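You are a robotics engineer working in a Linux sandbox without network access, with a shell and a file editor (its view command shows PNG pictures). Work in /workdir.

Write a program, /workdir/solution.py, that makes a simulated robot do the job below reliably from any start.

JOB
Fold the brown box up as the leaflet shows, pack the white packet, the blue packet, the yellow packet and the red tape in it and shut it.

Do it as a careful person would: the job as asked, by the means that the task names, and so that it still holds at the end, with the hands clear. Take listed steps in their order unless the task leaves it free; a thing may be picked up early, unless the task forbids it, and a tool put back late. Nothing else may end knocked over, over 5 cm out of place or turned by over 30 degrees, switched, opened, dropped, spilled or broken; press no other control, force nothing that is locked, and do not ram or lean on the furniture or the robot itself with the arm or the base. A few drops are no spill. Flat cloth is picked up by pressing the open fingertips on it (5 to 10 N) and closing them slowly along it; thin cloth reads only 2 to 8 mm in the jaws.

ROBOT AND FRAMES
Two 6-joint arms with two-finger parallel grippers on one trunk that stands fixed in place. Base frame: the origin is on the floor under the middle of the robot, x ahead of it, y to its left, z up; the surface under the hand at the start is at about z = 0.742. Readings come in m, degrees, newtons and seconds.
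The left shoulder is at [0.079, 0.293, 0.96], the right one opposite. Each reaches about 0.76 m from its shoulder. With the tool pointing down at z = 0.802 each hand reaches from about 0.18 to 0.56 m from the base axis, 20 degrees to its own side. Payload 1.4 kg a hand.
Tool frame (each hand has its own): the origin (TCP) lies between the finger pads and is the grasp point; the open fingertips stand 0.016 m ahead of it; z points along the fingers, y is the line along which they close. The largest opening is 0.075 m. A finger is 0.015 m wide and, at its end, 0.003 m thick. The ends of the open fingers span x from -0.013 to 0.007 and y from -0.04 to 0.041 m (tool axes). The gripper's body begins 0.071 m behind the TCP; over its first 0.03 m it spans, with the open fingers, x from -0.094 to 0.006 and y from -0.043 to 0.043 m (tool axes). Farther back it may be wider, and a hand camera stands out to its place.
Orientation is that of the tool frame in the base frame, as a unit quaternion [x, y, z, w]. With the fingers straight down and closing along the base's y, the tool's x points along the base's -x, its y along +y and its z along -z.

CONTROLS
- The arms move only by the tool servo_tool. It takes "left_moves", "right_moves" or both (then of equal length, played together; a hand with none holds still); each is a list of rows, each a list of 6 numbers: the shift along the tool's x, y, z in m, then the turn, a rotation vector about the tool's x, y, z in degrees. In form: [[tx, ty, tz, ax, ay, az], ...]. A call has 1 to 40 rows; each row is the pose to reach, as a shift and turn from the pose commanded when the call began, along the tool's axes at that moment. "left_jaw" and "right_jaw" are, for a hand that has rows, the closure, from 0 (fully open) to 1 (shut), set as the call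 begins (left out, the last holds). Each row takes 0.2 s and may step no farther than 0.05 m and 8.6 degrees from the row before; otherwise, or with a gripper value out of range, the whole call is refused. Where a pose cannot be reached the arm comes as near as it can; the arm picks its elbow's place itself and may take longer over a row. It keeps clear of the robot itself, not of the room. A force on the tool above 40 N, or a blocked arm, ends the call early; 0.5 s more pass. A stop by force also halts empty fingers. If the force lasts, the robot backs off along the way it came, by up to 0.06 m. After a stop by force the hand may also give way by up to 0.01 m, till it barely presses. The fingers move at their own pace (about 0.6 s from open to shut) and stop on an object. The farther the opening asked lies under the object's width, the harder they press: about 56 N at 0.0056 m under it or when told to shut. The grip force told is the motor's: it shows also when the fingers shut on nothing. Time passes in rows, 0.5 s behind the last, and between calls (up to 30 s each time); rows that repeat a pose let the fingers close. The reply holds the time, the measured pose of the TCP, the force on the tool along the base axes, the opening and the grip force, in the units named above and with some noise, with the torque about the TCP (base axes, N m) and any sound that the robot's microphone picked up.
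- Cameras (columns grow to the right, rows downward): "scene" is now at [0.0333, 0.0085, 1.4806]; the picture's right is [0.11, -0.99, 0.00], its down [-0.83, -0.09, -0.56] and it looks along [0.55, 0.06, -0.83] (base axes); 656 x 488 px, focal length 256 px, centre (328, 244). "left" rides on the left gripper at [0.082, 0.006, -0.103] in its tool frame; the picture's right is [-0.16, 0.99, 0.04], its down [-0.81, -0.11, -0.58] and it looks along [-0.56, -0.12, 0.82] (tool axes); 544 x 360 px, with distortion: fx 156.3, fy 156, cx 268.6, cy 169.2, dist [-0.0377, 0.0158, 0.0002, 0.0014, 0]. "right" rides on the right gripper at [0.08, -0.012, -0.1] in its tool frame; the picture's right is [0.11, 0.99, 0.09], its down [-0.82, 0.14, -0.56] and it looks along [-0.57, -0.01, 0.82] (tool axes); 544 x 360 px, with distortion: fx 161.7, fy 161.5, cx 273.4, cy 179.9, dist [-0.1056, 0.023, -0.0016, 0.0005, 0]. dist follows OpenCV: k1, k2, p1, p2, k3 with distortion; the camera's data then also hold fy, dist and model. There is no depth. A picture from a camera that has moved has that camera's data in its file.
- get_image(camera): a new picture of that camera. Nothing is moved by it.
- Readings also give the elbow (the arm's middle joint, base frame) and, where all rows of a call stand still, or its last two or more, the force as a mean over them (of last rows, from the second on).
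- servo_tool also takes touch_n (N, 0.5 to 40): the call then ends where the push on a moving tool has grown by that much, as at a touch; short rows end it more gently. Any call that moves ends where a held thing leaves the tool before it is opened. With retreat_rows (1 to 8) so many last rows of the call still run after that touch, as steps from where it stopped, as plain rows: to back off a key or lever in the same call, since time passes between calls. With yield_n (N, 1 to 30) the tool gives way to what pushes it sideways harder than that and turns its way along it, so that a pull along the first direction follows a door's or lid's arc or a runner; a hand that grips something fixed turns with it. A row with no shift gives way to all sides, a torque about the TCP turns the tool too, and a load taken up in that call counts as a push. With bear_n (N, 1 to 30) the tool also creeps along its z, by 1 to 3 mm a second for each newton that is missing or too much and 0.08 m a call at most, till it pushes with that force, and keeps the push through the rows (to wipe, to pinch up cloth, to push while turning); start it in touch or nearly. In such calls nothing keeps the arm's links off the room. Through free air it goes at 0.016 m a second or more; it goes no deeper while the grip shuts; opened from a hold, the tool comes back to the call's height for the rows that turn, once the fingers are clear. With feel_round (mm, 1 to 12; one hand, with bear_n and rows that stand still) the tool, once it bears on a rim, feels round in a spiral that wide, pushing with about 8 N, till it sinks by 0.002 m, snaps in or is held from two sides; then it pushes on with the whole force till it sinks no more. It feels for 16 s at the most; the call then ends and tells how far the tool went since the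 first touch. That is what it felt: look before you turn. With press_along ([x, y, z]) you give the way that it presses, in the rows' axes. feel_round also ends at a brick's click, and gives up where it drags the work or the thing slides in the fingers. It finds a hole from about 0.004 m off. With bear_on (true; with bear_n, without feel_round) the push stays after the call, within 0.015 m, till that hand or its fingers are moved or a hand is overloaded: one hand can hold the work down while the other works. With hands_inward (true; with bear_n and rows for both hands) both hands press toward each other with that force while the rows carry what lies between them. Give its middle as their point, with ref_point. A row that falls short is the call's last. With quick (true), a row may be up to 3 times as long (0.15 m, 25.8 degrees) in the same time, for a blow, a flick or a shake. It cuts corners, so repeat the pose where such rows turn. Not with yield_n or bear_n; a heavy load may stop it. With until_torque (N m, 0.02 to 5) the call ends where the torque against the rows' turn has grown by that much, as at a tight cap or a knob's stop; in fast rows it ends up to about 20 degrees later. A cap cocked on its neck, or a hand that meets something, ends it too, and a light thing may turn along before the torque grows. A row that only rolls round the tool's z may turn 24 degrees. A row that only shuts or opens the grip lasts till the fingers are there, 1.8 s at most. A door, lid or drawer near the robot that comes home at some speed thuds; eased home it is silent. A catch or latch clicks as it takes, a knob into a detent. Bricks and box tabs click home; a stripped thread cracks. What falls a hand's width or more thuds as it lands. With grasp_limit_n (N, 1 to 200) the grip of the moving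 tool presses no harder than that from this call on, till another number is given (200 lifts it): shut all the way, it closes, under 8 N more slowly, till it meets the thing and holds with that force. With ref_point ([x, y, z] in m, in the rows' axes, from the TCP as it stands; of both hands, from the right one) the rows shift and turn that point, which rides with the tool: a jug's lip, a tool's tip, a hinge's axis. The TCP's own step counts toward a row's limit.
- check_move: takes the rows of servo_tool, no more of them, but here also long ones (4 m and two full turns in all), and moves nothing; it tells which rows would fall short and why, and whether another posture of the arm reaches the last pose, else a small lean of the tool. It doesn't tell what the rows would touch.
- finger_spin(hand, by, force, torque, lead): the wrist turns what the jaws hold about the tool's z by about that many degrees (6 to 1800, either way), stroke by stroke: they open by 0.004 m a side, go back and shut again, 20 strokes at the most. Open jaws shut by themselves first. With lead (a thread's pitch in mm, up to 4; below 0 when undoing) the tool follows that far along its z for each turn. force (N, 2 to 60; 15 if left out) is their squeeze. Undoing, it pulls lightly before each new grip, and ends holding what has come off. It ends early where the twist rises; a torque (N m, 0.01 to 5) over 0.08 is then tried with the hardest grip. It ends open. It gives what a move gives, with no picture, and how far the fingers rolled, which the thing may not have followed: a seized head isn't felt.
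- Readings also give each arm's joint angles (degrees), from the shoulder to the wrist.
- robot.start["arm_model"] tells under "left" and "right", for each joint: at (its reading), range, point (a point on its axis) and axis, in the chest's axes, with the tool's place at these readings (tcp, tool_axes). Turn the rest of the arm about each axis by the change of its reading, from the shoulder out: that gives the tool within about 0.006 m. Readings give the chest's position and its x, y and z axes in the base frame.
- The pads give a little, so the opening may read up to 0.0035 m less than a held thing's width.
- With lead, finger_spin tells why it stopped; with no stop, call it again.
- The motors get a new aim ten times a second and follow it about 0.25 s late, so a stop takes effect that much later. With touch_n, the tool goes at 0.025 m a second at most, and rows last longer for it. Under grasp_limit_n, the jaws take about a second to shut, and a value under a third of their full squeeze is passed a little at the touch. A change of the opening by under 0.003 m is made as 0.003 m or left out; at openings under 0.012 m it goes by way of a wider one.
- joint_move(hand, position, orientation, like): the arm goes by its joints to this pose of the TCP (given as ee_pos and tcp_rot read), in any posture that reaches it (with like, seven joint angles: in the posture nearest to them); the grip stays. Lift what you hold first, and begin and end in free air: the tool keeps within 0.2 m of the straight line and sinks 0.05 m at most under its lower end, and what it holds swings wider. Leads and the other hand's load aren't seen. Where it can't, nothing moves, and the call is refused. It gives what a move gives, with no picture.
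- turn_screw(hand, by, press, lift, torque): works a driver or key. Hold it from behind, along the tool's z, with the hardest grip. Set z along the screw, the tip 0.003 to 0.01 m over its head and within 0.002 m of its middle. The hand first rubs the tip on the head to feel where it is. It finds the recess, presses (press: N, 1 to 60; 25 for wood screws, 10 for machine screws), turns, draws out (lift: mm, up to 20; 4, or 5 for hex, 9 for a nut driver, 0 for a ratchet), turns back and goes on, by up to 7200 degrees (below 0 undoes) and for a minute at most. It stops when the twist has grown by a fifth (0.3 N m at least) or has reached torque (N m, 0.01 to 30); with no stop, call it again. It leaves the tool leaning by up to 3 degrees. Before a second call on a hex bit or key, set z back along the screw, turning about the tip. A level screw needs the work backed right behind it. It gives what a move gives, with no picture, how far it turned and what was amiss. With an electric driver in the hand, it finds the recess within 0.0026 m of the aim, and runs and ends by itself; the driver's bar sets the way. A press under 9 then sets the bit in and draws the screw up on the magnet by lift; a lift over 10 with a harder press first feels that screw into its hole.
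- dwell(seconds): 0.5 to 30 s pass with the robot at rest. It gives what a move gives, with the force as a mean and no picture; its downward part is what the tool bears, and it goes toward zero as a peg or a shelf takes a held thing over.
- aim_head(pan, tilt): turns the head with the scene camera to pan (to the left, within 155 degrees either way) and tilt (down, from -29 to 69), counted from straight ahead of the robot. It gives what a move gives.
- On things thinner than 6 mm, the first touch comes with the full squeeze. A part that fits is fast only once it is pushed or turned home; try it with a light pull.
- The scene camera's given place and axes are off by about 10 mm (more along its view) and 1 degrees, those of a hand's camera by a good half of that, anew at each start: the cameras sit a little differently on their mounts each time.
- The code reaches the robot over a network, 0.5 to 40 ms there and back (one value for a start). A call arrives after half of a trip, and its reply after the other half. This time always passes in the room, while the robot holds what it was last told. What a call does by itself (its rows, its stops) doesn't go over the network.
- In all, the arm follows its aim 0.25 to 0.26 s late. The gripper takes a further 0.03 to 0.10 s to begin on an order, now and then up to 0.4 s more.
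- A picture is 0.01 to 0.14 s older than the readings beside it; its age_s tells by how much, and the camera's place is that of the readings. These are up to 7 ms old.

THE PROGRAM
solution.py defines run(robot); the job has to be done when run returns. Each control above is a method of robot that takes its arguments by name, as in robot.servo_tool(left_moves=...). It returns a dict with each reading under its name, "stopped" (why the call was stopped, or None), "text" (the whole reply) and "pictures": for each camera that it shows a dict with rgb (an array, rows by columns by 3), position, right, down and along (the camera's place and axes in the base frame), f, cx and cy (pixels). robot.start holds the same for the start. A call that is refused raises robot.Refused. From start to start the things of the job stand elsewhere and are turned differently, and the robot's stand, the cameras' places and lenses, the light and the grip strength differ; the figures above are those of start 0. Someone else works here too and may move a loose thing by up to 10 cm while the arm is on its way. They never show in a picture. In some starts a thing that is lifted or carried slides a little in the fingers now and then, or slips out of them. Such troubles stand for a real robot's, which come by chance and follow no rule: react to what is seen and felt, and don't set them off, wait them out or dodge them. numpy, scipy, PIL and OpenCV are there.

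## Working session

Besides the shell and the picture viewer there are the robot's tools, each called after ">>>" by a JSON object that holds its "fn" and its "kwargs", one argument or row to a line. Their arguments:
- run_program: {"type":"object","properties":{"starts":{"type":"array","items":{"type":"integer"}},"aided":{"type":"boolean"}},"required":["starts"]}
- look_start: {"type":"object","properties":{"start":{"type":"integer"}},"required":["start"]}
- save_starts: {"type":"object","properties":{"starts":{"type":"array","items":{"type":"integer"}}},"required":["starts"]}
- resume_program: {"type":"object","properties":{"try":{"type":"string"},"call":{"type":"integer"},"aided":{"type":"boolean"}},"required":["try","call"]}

Start 0 reads:
time_s: 0.0
left_ee_pos: [0.3526, 0.1794, 0.952]
left_tcp_rot: [-0.001, 1.0, 0.003, -0.001]
left_wrist_force: [-0.5, 0.9, -0.6]
left_ft_torque: [-0.02, 0.0, -0.02]
left_opening: 0.075
left_grip_force: 0.0
left_joint angles: [19.9, 19.2, 0.0, 88.4, 72.6, 90.3, 19.9]
left_elbow: [0.1609, 0.2642, 1.2089]
right_ee_pos: [0.3091, -0.1248, 0.9525]
right_tcp_rot: [-0.001, 1.0, 0.002, -0.001]
right_wrist_force: [-0.9, -0.1, -0.4]
right_ft_torque: [-0.02, 0.02, -0.02]
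right_opening: 0.075
right_grip_force: 0.1
right_joint angles: [30.8, 15.5, 0.0, 93.2, 71.3, 89.8, 30.7]
right_elbow: [0.1379, -0.2542, 1.2139]
chest position: [0.0001, -0.0001, 0.9601]
chest axes: [[1.0, 0.0, 0.0], [0.0, 1.0, 0.0], [0.0, 0.0, 1.0]]
head pan, tilt: [6.1, 56.3]
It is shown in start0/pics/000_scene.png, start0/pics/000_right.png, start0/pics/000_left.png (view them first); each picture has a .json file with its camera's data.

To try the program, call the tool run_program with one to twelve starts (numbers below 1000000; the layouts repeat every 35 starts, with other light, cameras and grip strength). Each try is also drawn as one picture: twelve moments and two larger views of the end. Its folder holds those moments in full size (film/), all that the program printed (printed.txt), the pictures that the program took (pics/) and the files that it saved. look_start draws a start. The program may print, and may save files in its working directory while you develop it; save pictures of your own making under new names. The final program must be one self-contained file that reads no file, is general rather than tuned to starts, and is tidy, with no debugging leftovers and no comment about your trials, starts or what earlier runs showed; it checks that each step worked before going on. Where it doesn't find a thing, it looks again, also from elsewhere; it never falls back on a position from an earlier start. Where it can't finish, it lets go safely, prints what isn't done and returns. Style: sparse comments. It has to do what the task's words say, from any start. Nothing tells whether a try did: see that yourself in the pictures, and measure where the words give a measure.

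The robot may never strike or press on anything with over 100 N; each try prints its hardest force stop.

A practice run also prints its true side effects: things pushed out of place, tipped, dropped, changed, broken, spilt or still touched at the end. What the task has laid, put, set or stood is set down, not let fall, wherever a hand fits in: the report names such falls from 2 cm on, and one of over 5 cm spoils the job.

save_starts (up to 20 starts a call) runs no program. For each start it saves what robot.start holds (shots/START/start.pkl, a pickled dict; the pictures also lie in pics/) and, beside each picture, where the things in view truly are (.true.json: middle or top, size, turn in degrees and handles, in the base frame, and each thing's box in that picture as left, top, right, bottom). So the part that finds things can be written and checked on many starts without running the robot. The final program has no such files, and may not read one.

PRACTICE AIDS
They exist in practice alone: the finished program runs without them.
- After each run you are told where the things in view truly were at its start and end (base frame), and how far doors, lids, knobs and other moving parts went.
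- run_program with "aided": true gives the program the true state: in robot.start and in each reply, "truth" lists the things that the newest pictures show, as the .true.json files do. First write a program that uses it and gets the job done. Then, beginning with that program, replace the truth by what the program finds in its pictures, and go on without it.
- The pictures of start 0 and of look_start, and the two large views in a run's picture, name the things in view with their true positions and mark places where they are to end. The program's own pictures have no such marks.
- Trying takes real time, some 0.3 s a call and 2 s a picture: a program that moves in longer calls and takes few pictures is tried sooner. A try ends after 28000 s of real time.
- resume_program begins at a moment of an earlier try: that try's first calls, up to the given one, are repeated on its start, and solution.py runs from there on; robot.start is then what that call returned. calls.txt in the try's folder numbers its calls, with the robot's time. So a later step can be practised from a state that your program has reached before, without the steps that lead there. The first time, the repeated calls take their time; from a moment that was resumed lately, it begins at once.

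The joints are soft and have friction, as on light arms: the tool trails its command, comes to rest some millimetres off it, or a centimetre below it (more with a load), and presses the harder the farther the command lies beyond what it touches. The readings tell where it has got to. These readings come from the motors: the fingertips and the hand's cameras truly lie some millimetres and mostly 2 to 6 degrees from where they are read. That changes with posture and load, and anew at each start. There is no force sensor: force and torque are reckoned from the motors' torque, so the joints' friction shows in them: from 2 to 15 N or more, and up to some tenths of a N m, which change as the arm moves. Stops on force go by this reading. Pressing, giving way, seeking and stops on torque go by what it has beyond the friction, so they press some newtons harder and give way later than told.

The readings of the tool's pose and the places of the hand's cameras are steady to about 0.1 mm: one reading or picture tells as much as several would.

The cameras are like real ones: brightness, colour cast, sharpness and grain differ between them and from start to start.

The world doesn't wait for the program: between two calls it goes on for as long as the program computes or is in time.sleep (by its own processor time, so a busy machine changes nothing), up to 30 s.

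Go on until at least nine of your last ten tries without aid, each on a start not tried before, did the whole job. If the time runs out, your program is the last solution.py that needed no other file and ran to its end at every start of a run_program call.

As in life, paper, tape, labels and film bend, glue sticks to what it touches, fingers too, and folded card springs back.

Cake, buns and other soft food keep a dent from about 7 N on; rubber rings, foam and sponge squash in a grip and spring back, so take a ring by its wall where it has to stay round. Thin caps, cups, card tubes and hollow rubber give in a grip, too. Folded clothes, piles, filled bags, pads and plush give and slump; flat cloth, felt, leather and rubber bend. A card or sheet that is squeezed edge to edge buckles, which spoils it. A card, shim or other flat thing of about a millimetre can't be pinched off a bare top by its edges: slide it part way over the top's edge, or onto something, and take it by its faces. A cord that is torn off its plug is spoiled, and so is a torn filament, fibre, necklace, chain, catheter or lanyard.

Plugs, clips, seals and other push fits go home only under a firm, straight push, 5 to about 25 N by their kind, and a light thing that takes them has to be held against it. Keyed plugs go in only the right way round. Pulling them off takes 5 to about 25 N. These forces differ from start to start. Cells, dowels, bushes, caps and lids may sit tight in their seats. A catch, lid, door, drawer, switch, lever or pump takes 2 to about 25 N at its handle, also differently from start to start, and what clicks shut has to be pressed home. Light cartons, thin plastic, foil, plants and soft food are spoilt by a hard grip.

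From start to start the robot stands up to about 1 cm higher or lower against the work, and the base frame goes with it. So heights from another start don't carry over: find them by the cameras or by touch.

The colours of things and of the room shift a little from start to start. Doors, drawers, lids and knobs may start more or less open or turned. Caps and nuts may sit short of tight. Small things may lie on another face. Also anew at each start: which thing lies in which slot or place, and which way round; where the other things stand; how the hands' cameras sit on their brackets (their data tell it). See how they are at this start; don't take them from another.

```bash
cd /workdir; ls -laR . | head -50; cat start0/pics/*.json; nproc; free -g; python3 -c "import cv2, numpy, scipy; print(cv2.__version__, numpy.__version__, scipy.__version__)"
```

```text
.:
total 16
drwxr-xr-x  4 agent agent 4096 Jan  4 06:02 .
drwxr-xr-x 22 root  root  4096 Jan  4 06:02 ..
drwxr-xr-x  2 agent agent 4096 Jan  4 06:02 pics
drwxr-xr-x  3 agent agent 4096 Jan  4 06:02 start0

./pics:
total 8
drwxr-xr-x 2 agent agent 4096 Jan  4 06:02 .
drwxr-xr-x 4 agent agent 4096 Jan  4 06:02 ..

./start0:
total 12
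drwxr-xr-x 3 agent agent 4096 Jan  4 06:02 .
drwxr-xr-x 4 agent agent 4096 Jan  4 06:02 ..
drwxr-xr-x 2 agent agent 4096 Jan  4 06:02 pics

./start0/pics:
total 1012
drwxr-xr-x 2 agent agent   4096 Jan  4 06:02 .
drwxr-xr-x 3 agent agent   4096 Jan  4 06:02 ..
-rw-r--r-- 1 agent agent    278 Jan  1  1970 000_left.json
-rw-r--r-- 1 agent agent 285809 Jan  1  1970 000_left.png
-rw-r--r-- 1 agent agent    278 Jan  1  1970 000_right.json
-rw-r--r-- 1 agent agent 305642 Jan  1  1970 000_right.png
-rw-r--r-- 1 agent agent    196 Jan  1  1970 000_scene.json
-rw-r--r-- 1 agent agent 421232 Jan  1  1970 000_scene.png
{"position": [0.2715, 0.1855, 1.0551], "right": [0.1561, 0.9872, -0.0318], "down": [0.8119, -0.1099, 0.5733], "along": [0.5625, -0.1154, -0.8187], "f": 156.3, "cx": 268.6, "cy": 169.2, "fy": 156.0, "dist": [-0.0377, 0.0158, 0.0002, 0.0014, 0], "model": "radial", "age_s": 0.027}{"position": [0.2301, -0.137, 1.0524], "right": [-0.1129, 0.9901, -0.0835], "down": [0.8182, 0.1403, 0.5576], "along": [0.5638, -0.0053, -0.8259], "f": 161.7, "cx": 273.4, "cy": 179.9, "fy": 161.5, "dist": [-0.1056, 0.023, -0.0016, 0.0005, 0], "model": "radial", "age_s": 0.033}{"position": [0.0333, 0.0085, 1.4806], "right": [0.1066, -0.9943, 0.0], "down": [-0.827, -0.0887, -0.5551], "along": [0.552, 0.0592, -0.8318], "f": 255.9, "cx": 328.0, "cy": 244.0, "age_s": 0.026}2
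               total        used        free      shared  buff/cache   available
Mem:               3           0           3           0           0           3
Swap:              0           0           0
4.12.0 2.3.5 1.16.1
```

View /workdir/start0/pics/000_scene.png

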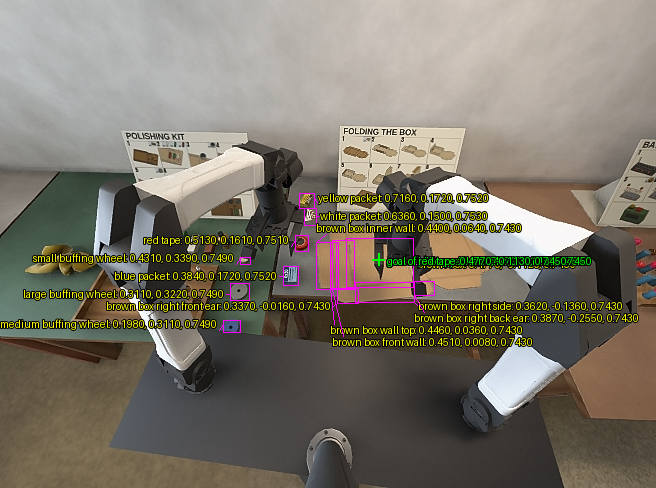

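View /workdir/start0/pics/000_right.png

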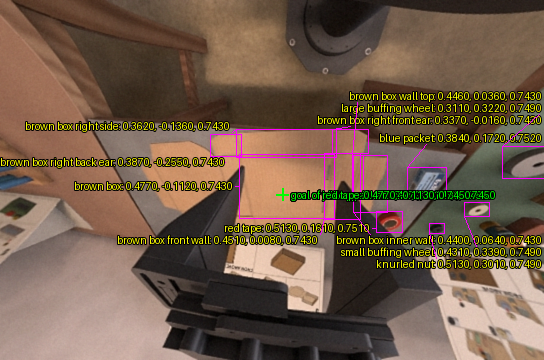

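View /workdir/start0/pics/000_left.png

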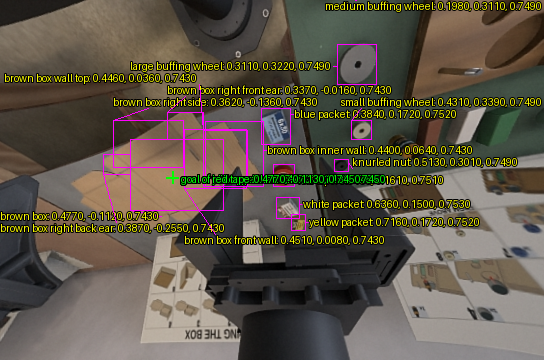

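>>> {"fn": "save_starts", "kwargs": {
  "starts": [0,1,2,3,4,5,6,7,8,9,10,11,12,13,14,15,16,17,18,19]
}}

```text
shots/0: start.pkl, pics/000_scene.true.json, pics/000_right.true.json, pics/000_left.true.json
shots/1: start.pkl, pics/000_scene.true.json, pics/000_right.true.json, pics/000_left.true.json
shots/2: start.pkl, pics/000_scene.true.json, pics/000_right.true.json, pics/000_left.true.json
shots/3: start.pkl, pics/000_scene.true.json, pics/000_right.true.json, pics/000_left.true.json
shots/4: start.pkl, pics/000_scene.true.json, pics/000_right.true.json, pics/000_left.true.json
shots/5: start.pkl, pics/000_scene.true.json, pics/000_right.true.json, pics/000_left.true.json
shots/6: start.pkl, pics/000_scene.true.json, pics/000_right.true.json, pics/000_left.true.json
shots/7: start.pkl, pics/000_scene.true.json, pics/000_right.true.json, pics/000_left.true.json
shots/8: start.pkl, pics/000_scene.true.json, pics/000_right.true.json, pics/000_left.true.json
shots/9: start.pkl, pics/000_scene.true.json, pics/000_right.true.json, pics/000_left.true.json
shots/10: start.pkl, pics/000_scene.true.json, pics/000_right.true.json, pics/000_left.true.json
shots/11: start.pkl, pics/000_scene.true.json, pics/000_right.true.json, pics/000_left.true.json
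shots/12: start.pkl, pics/000_scene.true.json, pics/000_right.true.json, pics/000_left.true.json
shots/13: start.pkl, pics/000_scene.true.json, pics/000_right.true.json, pics/000_left.true.json
shots/14: start.pkl, pics/000_scene.true.json, pics/000_right.true.json, pics/000_left.true.json
shots/15: start.pkl, pics/000_scene.true.json, pics/000_right.true.json, pics/000_left.true.json
shots/16: start.pkl, pics/000_scene.true.json, pics/000_right.true.json, pics/000_left.true.json
shots/17: start.pkl, pics/000_scene.true.json, pics/000_right.true.json, pics/000_left.true.json
shots/18: start.pkl, pics/000_scene.true.json, pics/000_right.true.json, pics/000_left.true.json
shots/19: start.pkl, pics/000_scene.true.json, pics/000_right.true.json, pics/000_left.true.json
```

```bash
cd /workdir; ls shots/0 shots/0/pics; cat shots/0/pics/000_scene.true.json; python3 -c "
import pickle
s=pickle.load(open('shots/0/start.pkl','rb'))
for k,v in s.items():
    if k=='pictures':
        for c,p in v.items(): print(c,{a:(b if a!='rgb' else b.shape) for a,b in p.items()})
    else: print(k,repr(v))
"
```

```text
shots/0:
pics
start.pkl

shots/0/pics:
000_left.json
000_left.png
000_left.true.json
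000_right.json
000_right.png
000_right.true.json
000_scene.json
000_scene.png
000_scene.true.json
{"time_s": 0.0, "things": [{"name": "brown box", "centre": [0.477, -0.112, 0.743], "size": [0.183, 0.193, 0.003], "yaw": -168.0, "tilt": 0, "foot_top_z": [0.742, 0.745], "box": [346, 238, 413, 287]}, {"name": "white packet", "centre": [0.636, 0.15, 0.753], "size": [0.058, 0.046, 0.022], "yaw": -162.0, "tilt": 0, "foot_top_z": [0.742, 0.764], "box": [304, 208, 316, 225]}, {"name": "brown box inside", "top": [0.477, -0.113, 0.745], "size": [0.156, 0.156], "yaw": -168.0}, {"name": "blue packet", "centre": [0.384, 0.172, 0.752], "size": [0.058, 0.042, 0.021], "yaw": 8.0, "tilt": 0, "foot_top_z": [0.742, 0.763], "box": [283, 266, 298, 285]}, {"name": "yellow packet", "centre": [0.716, 0.172, 0.752], "size": [0.055, 0.036, 0.02], "yaw": 163.0, "tilt": 0, "foot_top_z": [0.742, 0.762], "box": [299, 193, 314, 208]}, {"name": "red tape", "centre": [0.513, 0.161, 0.751], "size": [0.054, 0.054, 0.019], "yaw": -162.0, "tilt": 0, "foot_top_z": [0.742, 0.761], "box": [295, 235, 308, 251]}, {"name": "brown box right side", "centre": [0.362, -0.136, 0.743], "moves": "turns", "axis": [-0.21, 0.98, 0.0], "pivot": [0.387, -0.13, 0.743], "now": 0.0, "shut_open": [90.0, 0.0], "box": [355, 282, 414, 302]}, {"name": "brown box right front ear", "centre": [0.337, -0.016, 0.743], "handles": [[0.336, 0.007, 0.743]], "moves": "turns", "axis": [0.98, 0.21, 0.0], "pivot": [0.342, -0.045, 0.743], "now": -0.0, "shut_open": [90.0, 0.0], "box": [337, 288, 358, 303]}, {"name": "large buffing wheel", "centre": [0.311, 0.322, 0.749], "size": [0.054, 0.054, 0.014], "yaw": -113.0, "tilt": 0, "foot_top_z": [0.742, 0.756], "box": [230, 283, 249, 300]}, {"name": "brown box inner wall", "centre": [0.44, 0.064, 0.743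], "handles": [[0.436, 0.081, 0.743]], "moves": "turns", "axis": [0.98, 0.21, 0.0], "pivot": [0.445, 0.039, 0.743], "now": 0.0, "shut_open": [90.0, 0.0], "box": [316, 242, 336, 289]}, {"name": "brown box right back ear", "centre": [0.387, -0.255, 0.743], "handles": [[0.396, -0.275, 0.743]], "moves": "turns", "axis": [-0.98, -0.21, 0.0], "pivot": [0.38, -0.227, 0.743], "now": 0.0, "shut_open": [90.0, 0.0], "box": [414, 281, 434, 295]}, {"name": "brown box wall top", "centre": [0.446, 0.036, 0.743], "moves": "turns", "axis": [0.98, 0.21, 0.0], "pivot": [0.446, 0.033, 0.743], "now": -0.0, "shut_open": [90.0, 0.0], "box": [330, 242, 338, 288]}, {"name": "small buffing wheel", "centre": [0.431, 0.339, 0.749], "size": [0.034, 0.034, 0.014], "yaw": -111.0, "tilt": 0, "foot_top_z": [0.742, 0.756], "box": [240, 257, 250, 264]}, {"name": "brown box front wall", "centre": [0.451, 0.008, 0.743], "moves": "turns", "axis": [0.98, 0.21, 0.0], "pivot": [0.457, -0.017, 0.743], "now": -0.0, "shut_open": [90.0, 0.0], "box": [332, 240, 354, 289]}, {"name": "knurled nut", "centre": [0.513, 0.301, 0.749], "size": [0.027, 0.027, 0.015], "yaw": 61.0, "tilt": 0, "foot_top_z": [0.742, 0.757]}, {"name": "medium buffing wheel", "centre": [0.198, 0.311, 0.749], "size": [0.044, 0.044, 0.014], "yaw": -28.0, "tilt": 0, "foot_top_z": [0.742, 0.756], "box": [223, 320, 240, 332]}]}stopped None
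text 'time_s: 0.0\nleft_ee_pos: [0.3526, 0.1794, 0.952]\nleft_tcp_rot: [-0.001, 1.0, 0.003, -0.001]\nleft_wrist_force: [-0.5, 0.9, -0.6]\nleft_ft_torque: [-0.02, 0.0, -0.02]\nleft_opening: 0.075\nleft_grip_force: 0.0\nleft_joint angles: [19.9, 19.2, 0.0, 88.4, 72.6, 90.3, 19.9]\nleft_elbow: [0.1609, 0.2642, 1.2089]\nright_ee_pos: [0.3091, -0.1248, 0.9525]\nright_tcp_rot: [-0.001, 1.0, 0.002, -0.001]\nright_wrist_force: [-0.9, -0.1, -0.4]\nright_ft_torque: [-0.02, 0.02, -0.02]\nright_opening: 0.075\nright_grip_force: 0.1\nright_joint angles: [30.8, 15.5, 0.0, 93.2, 71.3, 89.8, 30.7]\nright_elbow: [0.1379, -0.2542, 1.2139]\nchest position: [0.0001, -0.0001, 0.9601]\nchest axes: [[1.0, 0.0, 0.0], [0.0, 1.0, 0.0], [0.0, 0.0, 1.0]]\nhead pan, tilt: [6.1, 56.3]'
time_s 0.0
left_ee_pos [0.3526, 0.1794, 0.952]
left_tcp_rot [-0.001, 1.0, 0.003, -0.001]
left_wrist_force [-0.5, 0.9, -0.6]
left_ft_torque [-0.02, 0.0, -0.02]
left_opening 0.075
left_grip_force 0.0
left_joint angles [19.9, 19.2, 0.0, 88.4, 72.6, 90.3, 19.9]
left_elbow [0.1609, 0.2642, 1.2089]
right_ee_pos [0.3091, -0.1248, 0.9525]
right_tcp_rot [-0.001, 1.0, 0.002, -0.001]
right_wrist_force [-0.9, -0.1, -0.4]
right_ft_torque [-0.02, 0.02, -0.02]
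right_opening 0.075
right_grip_force 0.1
right_joint angles [30.8, 15.5, 0.0, 93.2, 71.3, 89.8, 30.7]
right_elbow [0.1379, -0.2542, 1.2139]
chest position [0.0001, -0.0001, 0.9601]
chest axes [[1.0, 0.0, 0.0], [0.0, 1.0, 0.0], [0.0, 0.0, 1.0]]
head pan, tilt [6.1, 56.3]
scene {'position': array([0.0333, 0.0085, 1.4806]), 'right': array([ 0.1066, -0.9943,  0.    ]), 'down': array([-0.827 , -0.0887, -0.5551]), 'along': array([ 0.552 ,  0.0592, -0.8318]), 'f': 255.9, 'cx': 328.0, 'cy': 244.0, 'age_s': 0.026, 'rgb': (488, 656, 3)}
right {'position': array([ 0.2301, -0.137 ,  1.0524]), 'right': array([-0.1129,  0.9901, -0.0835]), 'down': array([0.8182, 0.1403, 0.5576]), 'along': array([ 0.5638, -0.0053, -0.8259]), 'f': 161.7, 'cx': 273.4, 'cy': 179.9, 'fy': 161.5, 'dist': array([-0.1056,  0.023 , -0.0016,  0.0005,  0.    ]), 'model': 'radial', 'age_s': 0.033, 'rgb': (360, 544, 3)}
left {'position': array([0.2715, 0.1855, 1.0551]), 'right': array([ 0.1561,  0.9872, -0.0318]), 'down': array([ 0.8119, -0.1099,  0.5733]), 'along': array([ 0.5625, -0.1154, -0.8187]), 'f': 156.3, 'cx': 268.6, 'cy': 169.2, 'fy': 156.0, 'dist': array([-0.0377,  0.0158,  0.0002,  0.0014,  0.    ]), 'model': 'radial', 'age_s': 0.027, 'rgb': (360, 544, 3)}
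arm_model {'left': {'at': [19.87, 19.21, 0.0, 88.42, 72.61, 90.3, 19.92], 'range': [[-148.0, 173.0], [-88.0, 118.0], [0.0, 0.0], [2.0, 175.0], [-88.0, 88.0], [2.0, 178.0], [-118.0, 118.0]], 'point': [[0.06, 0.3, -0.0409], [0.0788, 0.2932, 0.0], [0.0788, 0.2932, 0.0], [0.1605, 0.2636, 0.2493], [0.3972, 0.1781, 0.2322], [0.4341, 0.1648, 0.1581], [0.3968, 0.1785, 0.1229]], 'axis': [[0.0, 0.0, -1.0], [0.3399, 0.9405, 0.0], [0.0, 0.0, 0.0], [0.3399, 0.9405, 0.0], [0.3399, 0.9405, 0.0], [0.9405, -0.3399, -0.0042], [0.0022, -0.0063, 1.0]], 'slides': [False, False, False, False, False, False, False], 'tcp': [0.3525, 0.1793, -0.008], 'tool_axes': [[-1.0, -0.0009, 0.0022], [-0.0009, 1.0, 0.0063], [-0.0022, 0.0063, -1.0]]}, 'right': {'at': [30.78, 15.5, 0.0, 93.22, 71.31, 89.79, 30.69], 'range': [[-148.0, 173.0], [-88.0, 118.0], [0.0, 0.0], [2.0, 175.0], [-88.0, 88.0], [2.0, 178.0], [-118.0, 118.0]], 'point': [[0.06, -0.3, -0.0409], [0.0772, -0.2897, 0.0], [0.0772, -0.2897, 0.0], [0.1378, -0.2536, 0.2544], [0.3537, -0.125, 0.2326], [0.3876, -0.1049, 0.1586], [0.3536, -0.125, 0.1233]], 'axis': [[0.0, 0.0, 1.0], [-0.5117, 0.8591, 0.0], [0.0, 0.0, 0.0], [-0.5117, 0.8591, 0.0], [-0.5117, 0.8591, 0.0], [-0.8592, -0.5117, 0.0004], [-0.0022, 0.0029, -1.0]], 'slides': [False, False, False, False, False, False, False], 'tcp': [0.3093, -0.1247, -0.0076], 'tool_axes': [[-1.0, -0.0015, 0.0022], [-0.0015, 1.0, 0.0029], [-0.0022, 0.0029, -1.0]]}}
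```

>>> {"fn": "look_start", "kwargs": {
  "start": 1
}}

```text
time_s: 0.0
left_ee_pos: [0.2254, 0.5007, 0.9661]
left_tcp_rot: [-0.001, 1.0, 0.006, -0.004]
left_wrist_force: [-0.3, 0.3, 0.4]
left_ft_torque: [0.0, 0.01, 0.0]
left_opening: 0.0749
left_grip_force: 0.1
left_joint angles: [-43.3, 3.9, 0.0, 103.8, 72.2, 90.8, -43.2]
left_elbow: [0.087, 0.3261, 1.2231]
right_ee_pos: [0.2702, -0.0405, 0.9872]
right_tcp_rot: [-0.001, 1.0, -0.001, 0.0]
right_wrist_force: [-0.5, 0.2, -0.3]
right_ft_torque: [-0.02, 0.02, -0.01]
right_opening: 0.0749
right_grip_force: 0.1
right_joint angles: [45.6, 20.4, 0.0, 78.8, 80.9, 90.1, 45.6]
right_elbow: [0.1388, -0.22, 1.207]
chest position: [0.0, -0.0, 0.9601]
chest axes: [[1.0, 0.0004, 0.0], [-0.0004, 1.0, 0.0], [0.0, 0.0, 1.0]]
head pan, tilt: [-7.4, 61.7]
pictures: runs/002_start1/pics/000_scene.png, runs/002_start1/pics/000_right.png, runs/002_start1/pics/000_left.png
```

```bash
cd /workdir; mkdir -p dev view; cat > dev/mont.py <<'E'
import sys, cv2, numpy as np
def mont(ims, cols, out):
    h=max(i.shape[0] for i in ims); w=max(i.shape[1] for i in ims)
    rows=(len(ims)+cols-1)//cols
    M=np.zeros((rows*h,cols*w,3),np.uint8)
    for k,i in enumerate(ims):
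        M[k//cols*h:k//cols*h+i.shape[0],k%cols*w:k%cols*w+i.shape[1]]=i
    cv2.imwrite(out,M)
E
python3 -c "
import sys; sys.path.insert(0,'dev')
from mont import *
im=cv2.imread('shots/0/pics/000_scene.png')
cv2.imwrite('view/a.png',cv2.resize(im[110:350,220:540],None,fx=4,fy=4,interpolation=cv2.INTER_CUBIC))
mont([cv2.imread(f'shots/{i}/pics/000_scene.png') for i in range(1,7)],3,'view/b.png')
"
```

```text
(no output)
```

View /workdir/view/a.png

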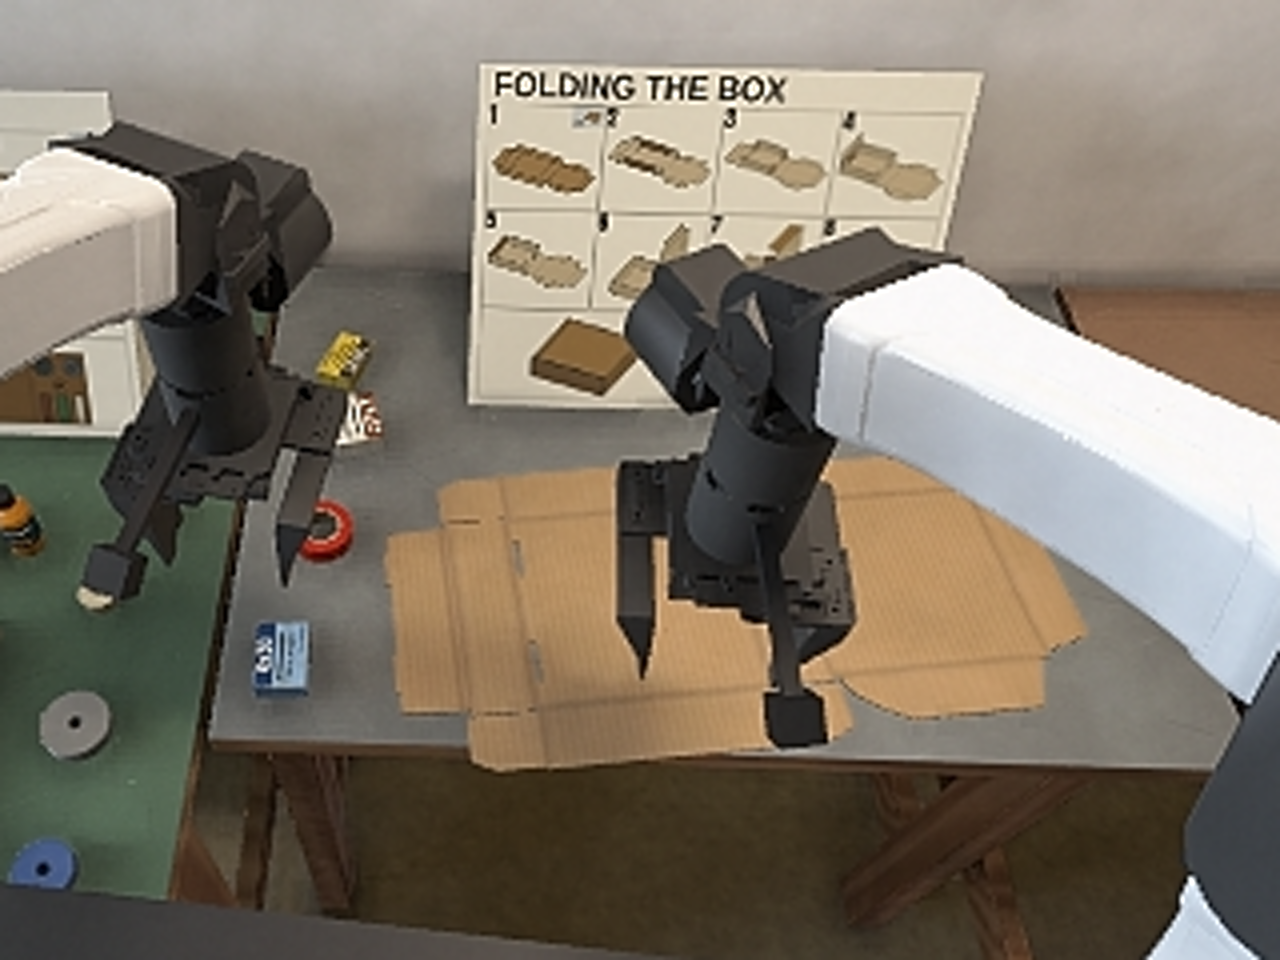

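View /workdir/view/b.png

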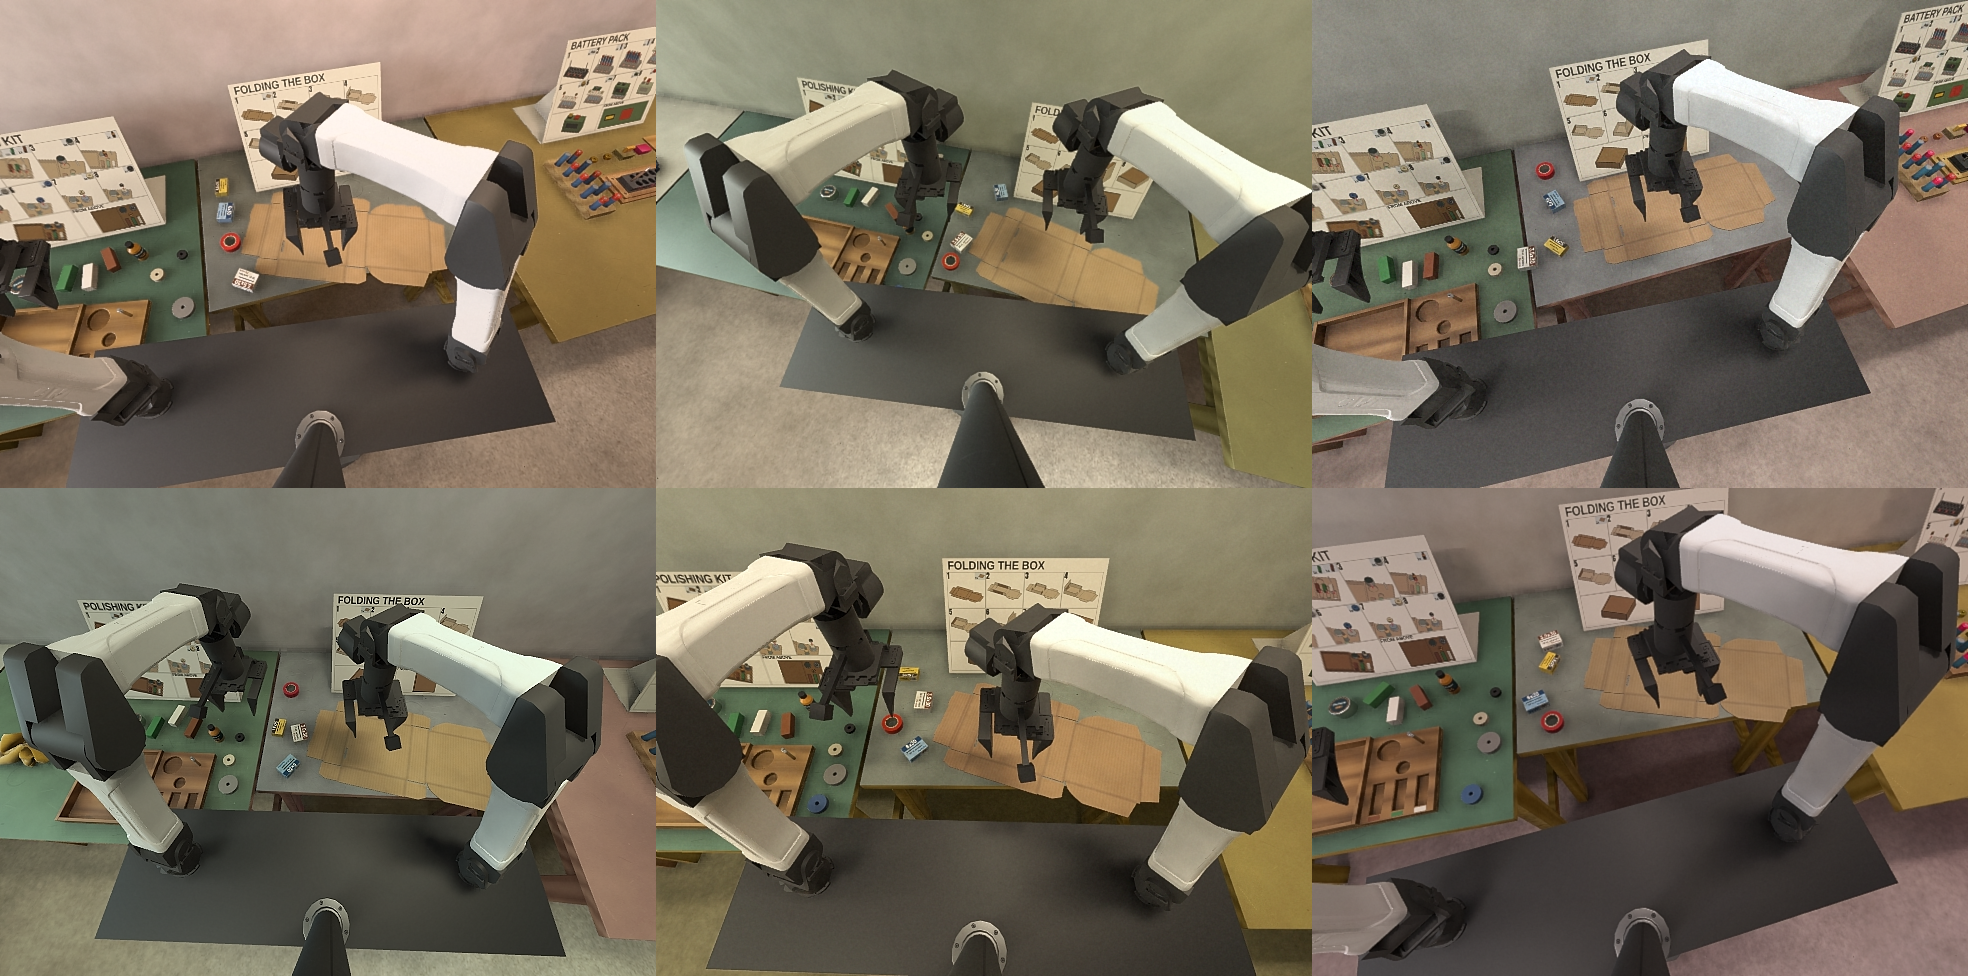

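```bash
cd /workdir; python3 -c "
import json,glob
for i in range(20):
    T={}
    for c in ['scene','left','right']:
        for t in json.load(open(f'shots/{i}/pics/000_{c}.true.json'))['things']: T[t['name']]=t
    print(i, [ (n,T[n].get('centre',T[n].get('top')),T[n]['size'],T[n]['yaw']) for n in ['brown box','brown box inside'] if n in T])
    print('   ', [ (n[:3],T[n]['centre'],T[n]['size'],T[n]['yaw'],T[n]['tilt']) for n in ['white packet','blue packet','yellow packet','red tape'] if n in T])
    if i==0: A=set()
    A|=set(T)
print(sorted(A))
"
```

```text
0 [('brown box', [0.477, -0.112, 0.743], [0.183, 0.193, 0.003], -168.0), ('brown box inside', [0.477, -0.113, 0.745], [0.156, 0.156], -168.0)]
    [('whi', [0.636, 0.15, 0.753], [0.058, 0.046, 0.022], -162.0, 0), ('blu', [0.384, 0.172, 0.752], [0.058, 0.042, 0.021], 8.0, 0), ('yel', [0.716, 0.172, 0.752], [0.055, 0.036, 0.02], 163.0, 0), ('red', [0.513, 0.161, 0.751], [0.054, 0.054, 0.019], -162.0, 0)]
1 [('brown box', [0.445, -0.045, 0.732], [0.183, 0.193, 0.003], 166.0), ('brown box inside', [0.444, -0.047, 0.733], [0.156, 0.156], 166.0)]
    [('whi', [0.323, 0.156, 0.741], [0.058, 0.046, 0.022], 63.0, 0), ('blu', [0.549, 0.216, 0.741], [0.058, 0.042, 0.021], 174.0, 0), ('yel', [0.647, 0.23, 0.74], [0.055, 0.036, 0.02], -1.0, 0), ('red', [0.444, 0.2, 0.74], [0.054, 0.054, 0.019], 42.0, 0)]
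2 [('brown box', [0.343, -0.131, 0.732], [0.183, 0.193, 0.003], 160.0), ('brown box inside', [0.343, -0.133, 0.734], [0.156, 0.156], 160.0)]
    [('whi', [0.36, 0.114, 0.742], [0.058, 0.046, 0.022], -33.0, 0), ('blu', [0.575, 0.004, 0.741], [0.058, 0.042, 0.021], 15.0, 0), ('yel', [0.488, 0.123, 0.741], [0.055, 0.036, 0.02], -110.0, 0), ('red', [0.29, 0.138, 0.74], [0.054, 0.054, 0.019], 70.0, 0)]
3 [('brown box', [0.469, -0.127, 0.742], [0.183, 0.193, 0.003], -176.0), ('brown box inside', [0.469, -0.128, 0.743], [0.156, 0.156], -176.0)]
    [('whi', [0.376, 0.218, 0.751], [0.058, 0.046, 0.022], -180.0, 0), ('blu', [0.542, 0.135, 0.751], [0.058, 0.042, 0.021], 23.0, 0), ('yel', [0.396, 0.14, 0.75], [0.055, 0.036, 0.02], -135.0, 0), ('red', [0.661, 0.154, 0.75], [0.054, 0.054, 0.019], 43.0, 0)]
4 [('brown box', [0.393, -0.143, 0.75], [0.183, 0.193, 0.003], 168.0), ('brown box inside', [0.392, -0.144, 0.752], [0.156, 0.156], 168.0)]
    [('whi', [0.421, 0.098, 0.76], [0.058, 0.046, 0.022], -165.0, 0), ('blu', [0.313, 0.122, 0.759], [0.058, 0.042, 0.021], 141.0, 0), ('yel', [0.442, 0.166, 0.759], [0.055, 0.036, 0.02], -8.0, 0), ('red', [0.593, 0.143, 0.758], [0.054, 0.054, 0.019], 104.0, 0)]
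5 [('brown box', [0.421, -0.077, 0.745], [0.183, 0.193, 0.003], 163.0), ('brown box inside', [0.42, -0.079, 0.746], [0.156, 0.156], 163.0)]
    [('whi', [0.515, 0.177, 0.754], [0.058, 0.046, 0.022], 179.0, 0), ('blu', [0.367, 0.182, 0.754], [0.058, 0.042, 0.021], -46.0, 0), ('yel', [0.616, 0.233, 0.753], [0.055, 0.036, 0.02], 89.0, 0), ('red', [0.442, 0.253, 0.753], [0.054, 0.054, 0.019], -165.0, 0)]
6 [('brown box', [0.527, -0.214, 0.745], [0.183, 0.193, 0.003], 158.0), ('brown box inside', [0.527, -0.216, 0.746], [0.156, 0.156], 158.0)]
    [('whi', [0.698, 0.067, 0.754], [0.058, 0.046, 0.022], -80.0, 0), ('blu', [0.509, 0.132, 0.754], [0.058, 0.042, 0.021], -77.0, 0), ('yel', [0.623, 0.079, 0.753], [0.055, 0.036, 0.02], 143.0, 0), ('red', [0.44, 0.099, 0.753], [0.054, 0.054, 0.019], 156.0, 0)]
7 [('brown box', [0.437, -0.133, 0.744], [0.183, 0.193, 0.003], -179.0), ('brown box inside', [0.437, -0.135, 0.745], [0.156, 0.156], -179.0)]
    [('whi', [0.591, 0.182, 0.753], [0.058, 0.046, 0.022], 20.0, 0), ('blu', [0.31, 0.245, 0.753], [0.058, 0.042, 0.021], -163.0, 0), ('yel', [0.42, 0.249, 0.752], [0.055, 0.036, 0.02], 176.0, 0), ('red', [0.32, 0.164, 0.752], [0.054, 0.054, 0.019], 24.0, 0)]
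8 [('brown box', [0.487, -0.079, 0.742], [0.183, 0.193, 0.003], 177.0), ('brown box inside', [0.487, -0.081, 0.743], [0.156, 0.156], 177.0)]
    [('whi', [0.372, 0.233, 0.751], [0.058, 0.046, 0.022], -66.0, 0), ('blu', [0.368, 0.155, 0.751], [0.058, 0.042, 0.021], -19.0, 0), ('yel', [0.555, 0.274, 0.75], [0.055, 0.036, 0.02], 45.0, 0), ('red', [0.577, 0.193, 0.75], [0.054, 0.054, 0.019], -51.0, 0)]
9 [('brown box', [0.476, -0.06, 0.734], [0.183, 0.193, 0.003], 167.0), ('brown box inside', [0.475, -0.061, 0.735], [0.156, 0.156], 167.0)]
    [('whi', [0.578, 0.224, 0.743], [0.058, 0.046, 0.022], 163.0, 0), ('blu', [0.666, 0.292, 0.743], [0.058, 0.042, 0.021], 170.0, 0), ('yel', [0.487, 0.341, 0.742], [0.055, 0.036, 0.02], -70.0, 0), ('red', [0.345, 0.238, 0.742], [0.054, 0.054, 0.019], -138.0, 0)]
10 [('brown box', [0.502, -0.147, 0.734], [0.183, 0.193, 0.003], -174.0), ('brown box inside', [0.502, -0.148, 0.735], [0.156, 0.156], -174.0)]
    [('whi', [0.346, 0.16, 0.743], [0.058, 0.046, 0.022], 59.0, 0), ('blu', [0.431, 0.228, 0.743], [0.058, 0.042, 0.021], -78.0, 0), ('yel', [0.44, 0.123, 0.742], [0.055, 0.036, 0.02], -73.0, 0), ('red', [0.574, 0.21, 0.742], [0.054, 0.054, 0.019], -132.0, 0)]
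11 [('brown box', [0.353, -0.222, 0.737], [0.183, 0.193, 0.003], -178.0), ('brown box inside', [0.353, -0.224, 0.739], [0.156, 0.156], -178.0)]
    [('whi', [0.469, 0.031, 0.747], [0.058, 0.046, 0.022], -86.0, 0), ('blu', [0.423, 0.141, 0.746], [0.058, 0.042, 0.021], -23.0, 0), ('yel', [0.59, 0.116, 0.746], [0.055, 0.036, 0.02], 100.0, 0), ('red', [0.342, 0.101, 0.745], [0.054, 0.054, 0.019], -73.0, 0)]
12 [('brown box', [0.423, -0.181, 0.744], [0.183, 0.193, 0.003], 175.0), ('brown box inside', [0.422, -0.182, 0.745], [0.156, 0.156], 175.0)]
    [('whi', [0.575, 0.109, 0.753], [0.058, 0.046, 0.022], 72.0, 0), ('blu', [0.495, 0.056, 0.753], [0.058, 0.042, 0.021], -138.0, 0), ('yel', [0.442, 0.14, 0.752], [0.055, 0.036, 0.02], 131.0, 0), ('red', [0.327, 0.122, 0.752], [0.054, 0.054, 0.019], -177.0, 0)]
13 [('brown box', [0.384, -0.126, 0.743], [0.183, 0.193, 0.003], 151.0), ('brown box inside', [0.384, -0.127, 0.744], [0.156, 0.156], 151.0)]
    [('whi', [0.514, 0.12, 0.752], [0.058, 0.046, 0.022], -22.0, 0), ('blu', [0.305, 0.274, 0.752], [0.058, 0.042, 0.021], 91.0, 0), ('yel', [0.329, 0.147, 0.751], [0.055, 0.036, 0.02], 64.0, 0), ('red', [0.433, 0.222, 0.751], [0.054, 0.054, 0.019], 38.0, 0)]
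14 [('brown box', [0.387, -0.088, 0.747], [0.183, 0.193, 0.003], -165.0), ('brown box inside', [0.388, -0.089, 0.749], [0.156, 0.156], -165.0)]
    [('whi', [0.489, 0.19, 0.757], [0.058, 0.046, 0.022], 21.0, 0), ('blu', [0.387, 0.283, 0.756], [0.058, 0.042, 0.021], -50.0, 0), ('yel', [0.285, 0.167, 0.756], [0.055, 0.036, 0.02], 30.0, 0), ('red', [0.637, 0.204, 0.755], [0.054, 0.054, 0.019], 76.0, 0)]
15 [('brown box', [0.485, -0.212, 0.742], [0.183, 0.193, 0.003], 167.0), ('brown box inside', [0.484, -0.214, 0.744], [0.156, 0.156], 167.0)]
    [('whi', [0.522, 0.101, 0.752], [0.058, 0.046, 0.022], -173.0, 0), ('blu', [0.621, 0.098, 0.751], [0.058, 0.042, 0.021], -4.0, 0), ('yel', [0.362, 0.107, 0.751], [0.055, 0.036, 0.02], 71.0, 0), ('red', [0.604, 0.162, 0.75], [0.054, 0.054, 0.019], -126.0, 0)]
16 [('brown box', [0.315, -0.138, 0.736], [0.183, 0.193, 0.003], 146.0), ('brown box inside', [0.314, -0.14, 0.738], [0.156, 0.156], 146.0)]
    [('whi', [0.426, 0.205, 0.746], [0.058, 0.046, 0.022], -108.0, 0), ('blu', [0.469, 0.127, 0.745], [0.058, 0.042, 0.021], -112.0, 0), ('yel', [0.369, 0.112, 0.745], [0.055, 0.036, 0.02], 29.0, 0), ('red', [0.547, 0.008, 0.744], [0.054, 0.054, 0.019], 51.0, 0)]
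17 [('brown box', [0.442, -0.321, 0.741], [0.183, 0.193, 0.003], 169.0), ('brown box inside', [0.442, -0.322, 0.743], [0.156, 0.156], 169.0)]
    [('whi', [0.45, -0.027, 0.751], [0.058, 0.046, 0.022], -26.0, 0), ('blu', [0.354, -0.093, 0.75], [0.058, 0.042, 0.021], 155.0, 0), ('yel', [0.538, 0.043, 0.75], [0.055, 0.036, 0.02], -180.0, 0), ('red', [0.664, -0.023, 0.749], [0.054, 0.054, 0.019], -11.0, 0)]
18 [('brown box', [0.468, -0.077, 0.744], [0.183, 0.193, 0.003], 167.0), ('brown box inside', [0.467, -0.079, 0.746], [0.156, 0.156], 167.0)]
    [('whi', [0.606, 0.258, 0.754], [0.058, 0.046, 0.022], -155.0, 0), ('blu', [0.535, 0.242, 0.753], [0.058, 0.042, 0.021], -81.0, 0), ('yel', [0.387, 0.157, 0.753], [0.055, 0.036, 0.02], -120.0, 0), ('red', [0.392, 0.252, 0.752], [0.054, 0.054, 0.019], 152.0, 0)]
19 [('brown box', [0.443, -0.089, 0.744], [0.183, 0.193, 0.003], -170.0), ('brown box inside', [0.443, -0.09, 0.746], [0.156, 0.156], -170.0)]
    [('whi', [0.328, 0.15, 0.754], [0.058, 0.046, 0.022], 83.0, 0), ('blu', [0.412, 0.249, 0.753], [0.058, 0.042, 0.021], -88.0, 0), ('yel', [0.54, 0.229, 0.753], [0.055, 0.036, 0.02], 100.0, 0), ('red', [0.623, 0.205, 0.752], [0.054, 0.054, 0.019], 133.0, 0)]
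['blue packet', 'brown box', 'brown box back wall', 'brown box front wall', 'brown box inner wall', 'brown box inside', 'brown box left front ear', 'brown box left side', 'brown box right back ear', 'brown box right front ear', 'brown box right lid wing', 'brown box right side', 'brown box wall top', 'brown polish bar', 'green polish bar', 'knurled nut', 'large buffing wheel', 'medium buffing wheel', 'oil bottle', 'polishing case', 'red tape', 'small buffing wheel', 'white packet', 'white polish bar', 'yellow packet']
```

>>> {"fn": "save_starts", "kwargs": {
  "starts": [20,21,22,23,24,25,26,27,28,29,30,31,32,33,34]
}}

```text
shots/20: start.pkl, pics/000_scene.true.json, pics/000_right.true.json, pics/000_left.true.json
shots/21: start.pkl, pics/000_scene.true.json, pics/000_right.true.json, pics/000_left.true.json
shots/22: start.pkl, pics/000_scene.true.json, pics/000_right.true.json, pics/000_left.true.json
shots/23: start.pkl, pics/000_scene.true.json, pics/000_right.true.json, pics/000_left.true.json
shots/24: start.pkl, pics/000_scene.true.json, pics/000_right.true.json, pics/000_left.true.json
shots/25: start.pkl, pics/000_scene.true.json, pics/000_right.true.json, pics/000_left.true.json
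shots/26: start.pkl, pics/000_scene.true.json, pics/000_right.true.json, pics/000_left.true.json
shots/27: start.pkl, pics/000_scene.true.json, pics/000_right.true.json, pics/000_left.true.json
shots/28: start.pkl, pics/000_scene.true.json, pics/000_right.true.json, pics/000_left.true.json
shots/29: start.pkl, pics/000_scene.true.json, pics/000_right.true.json, pics/000_left.true.json
shots/30: start.pkl, pics/000_scene.true.json, pics/000_right.true.json, pics/000_left.true.json
shots/31: start.pkl, pics/000_scene.true.json, pics/000_right.true.json, pics/000_left.true.json
shots/32: start.pkl, pics/000_scene.true.json, pics/000_right.true.json, pics/000_left.true.json
shots/33: start.pkl, pics/000_scene.true.json, pics/000_right.true.json, pics/000_left.true.json
shots/34: start.pkl, pics/000_scene.true.json, pics/000_right.true.json, pics/000_left.true.json
```

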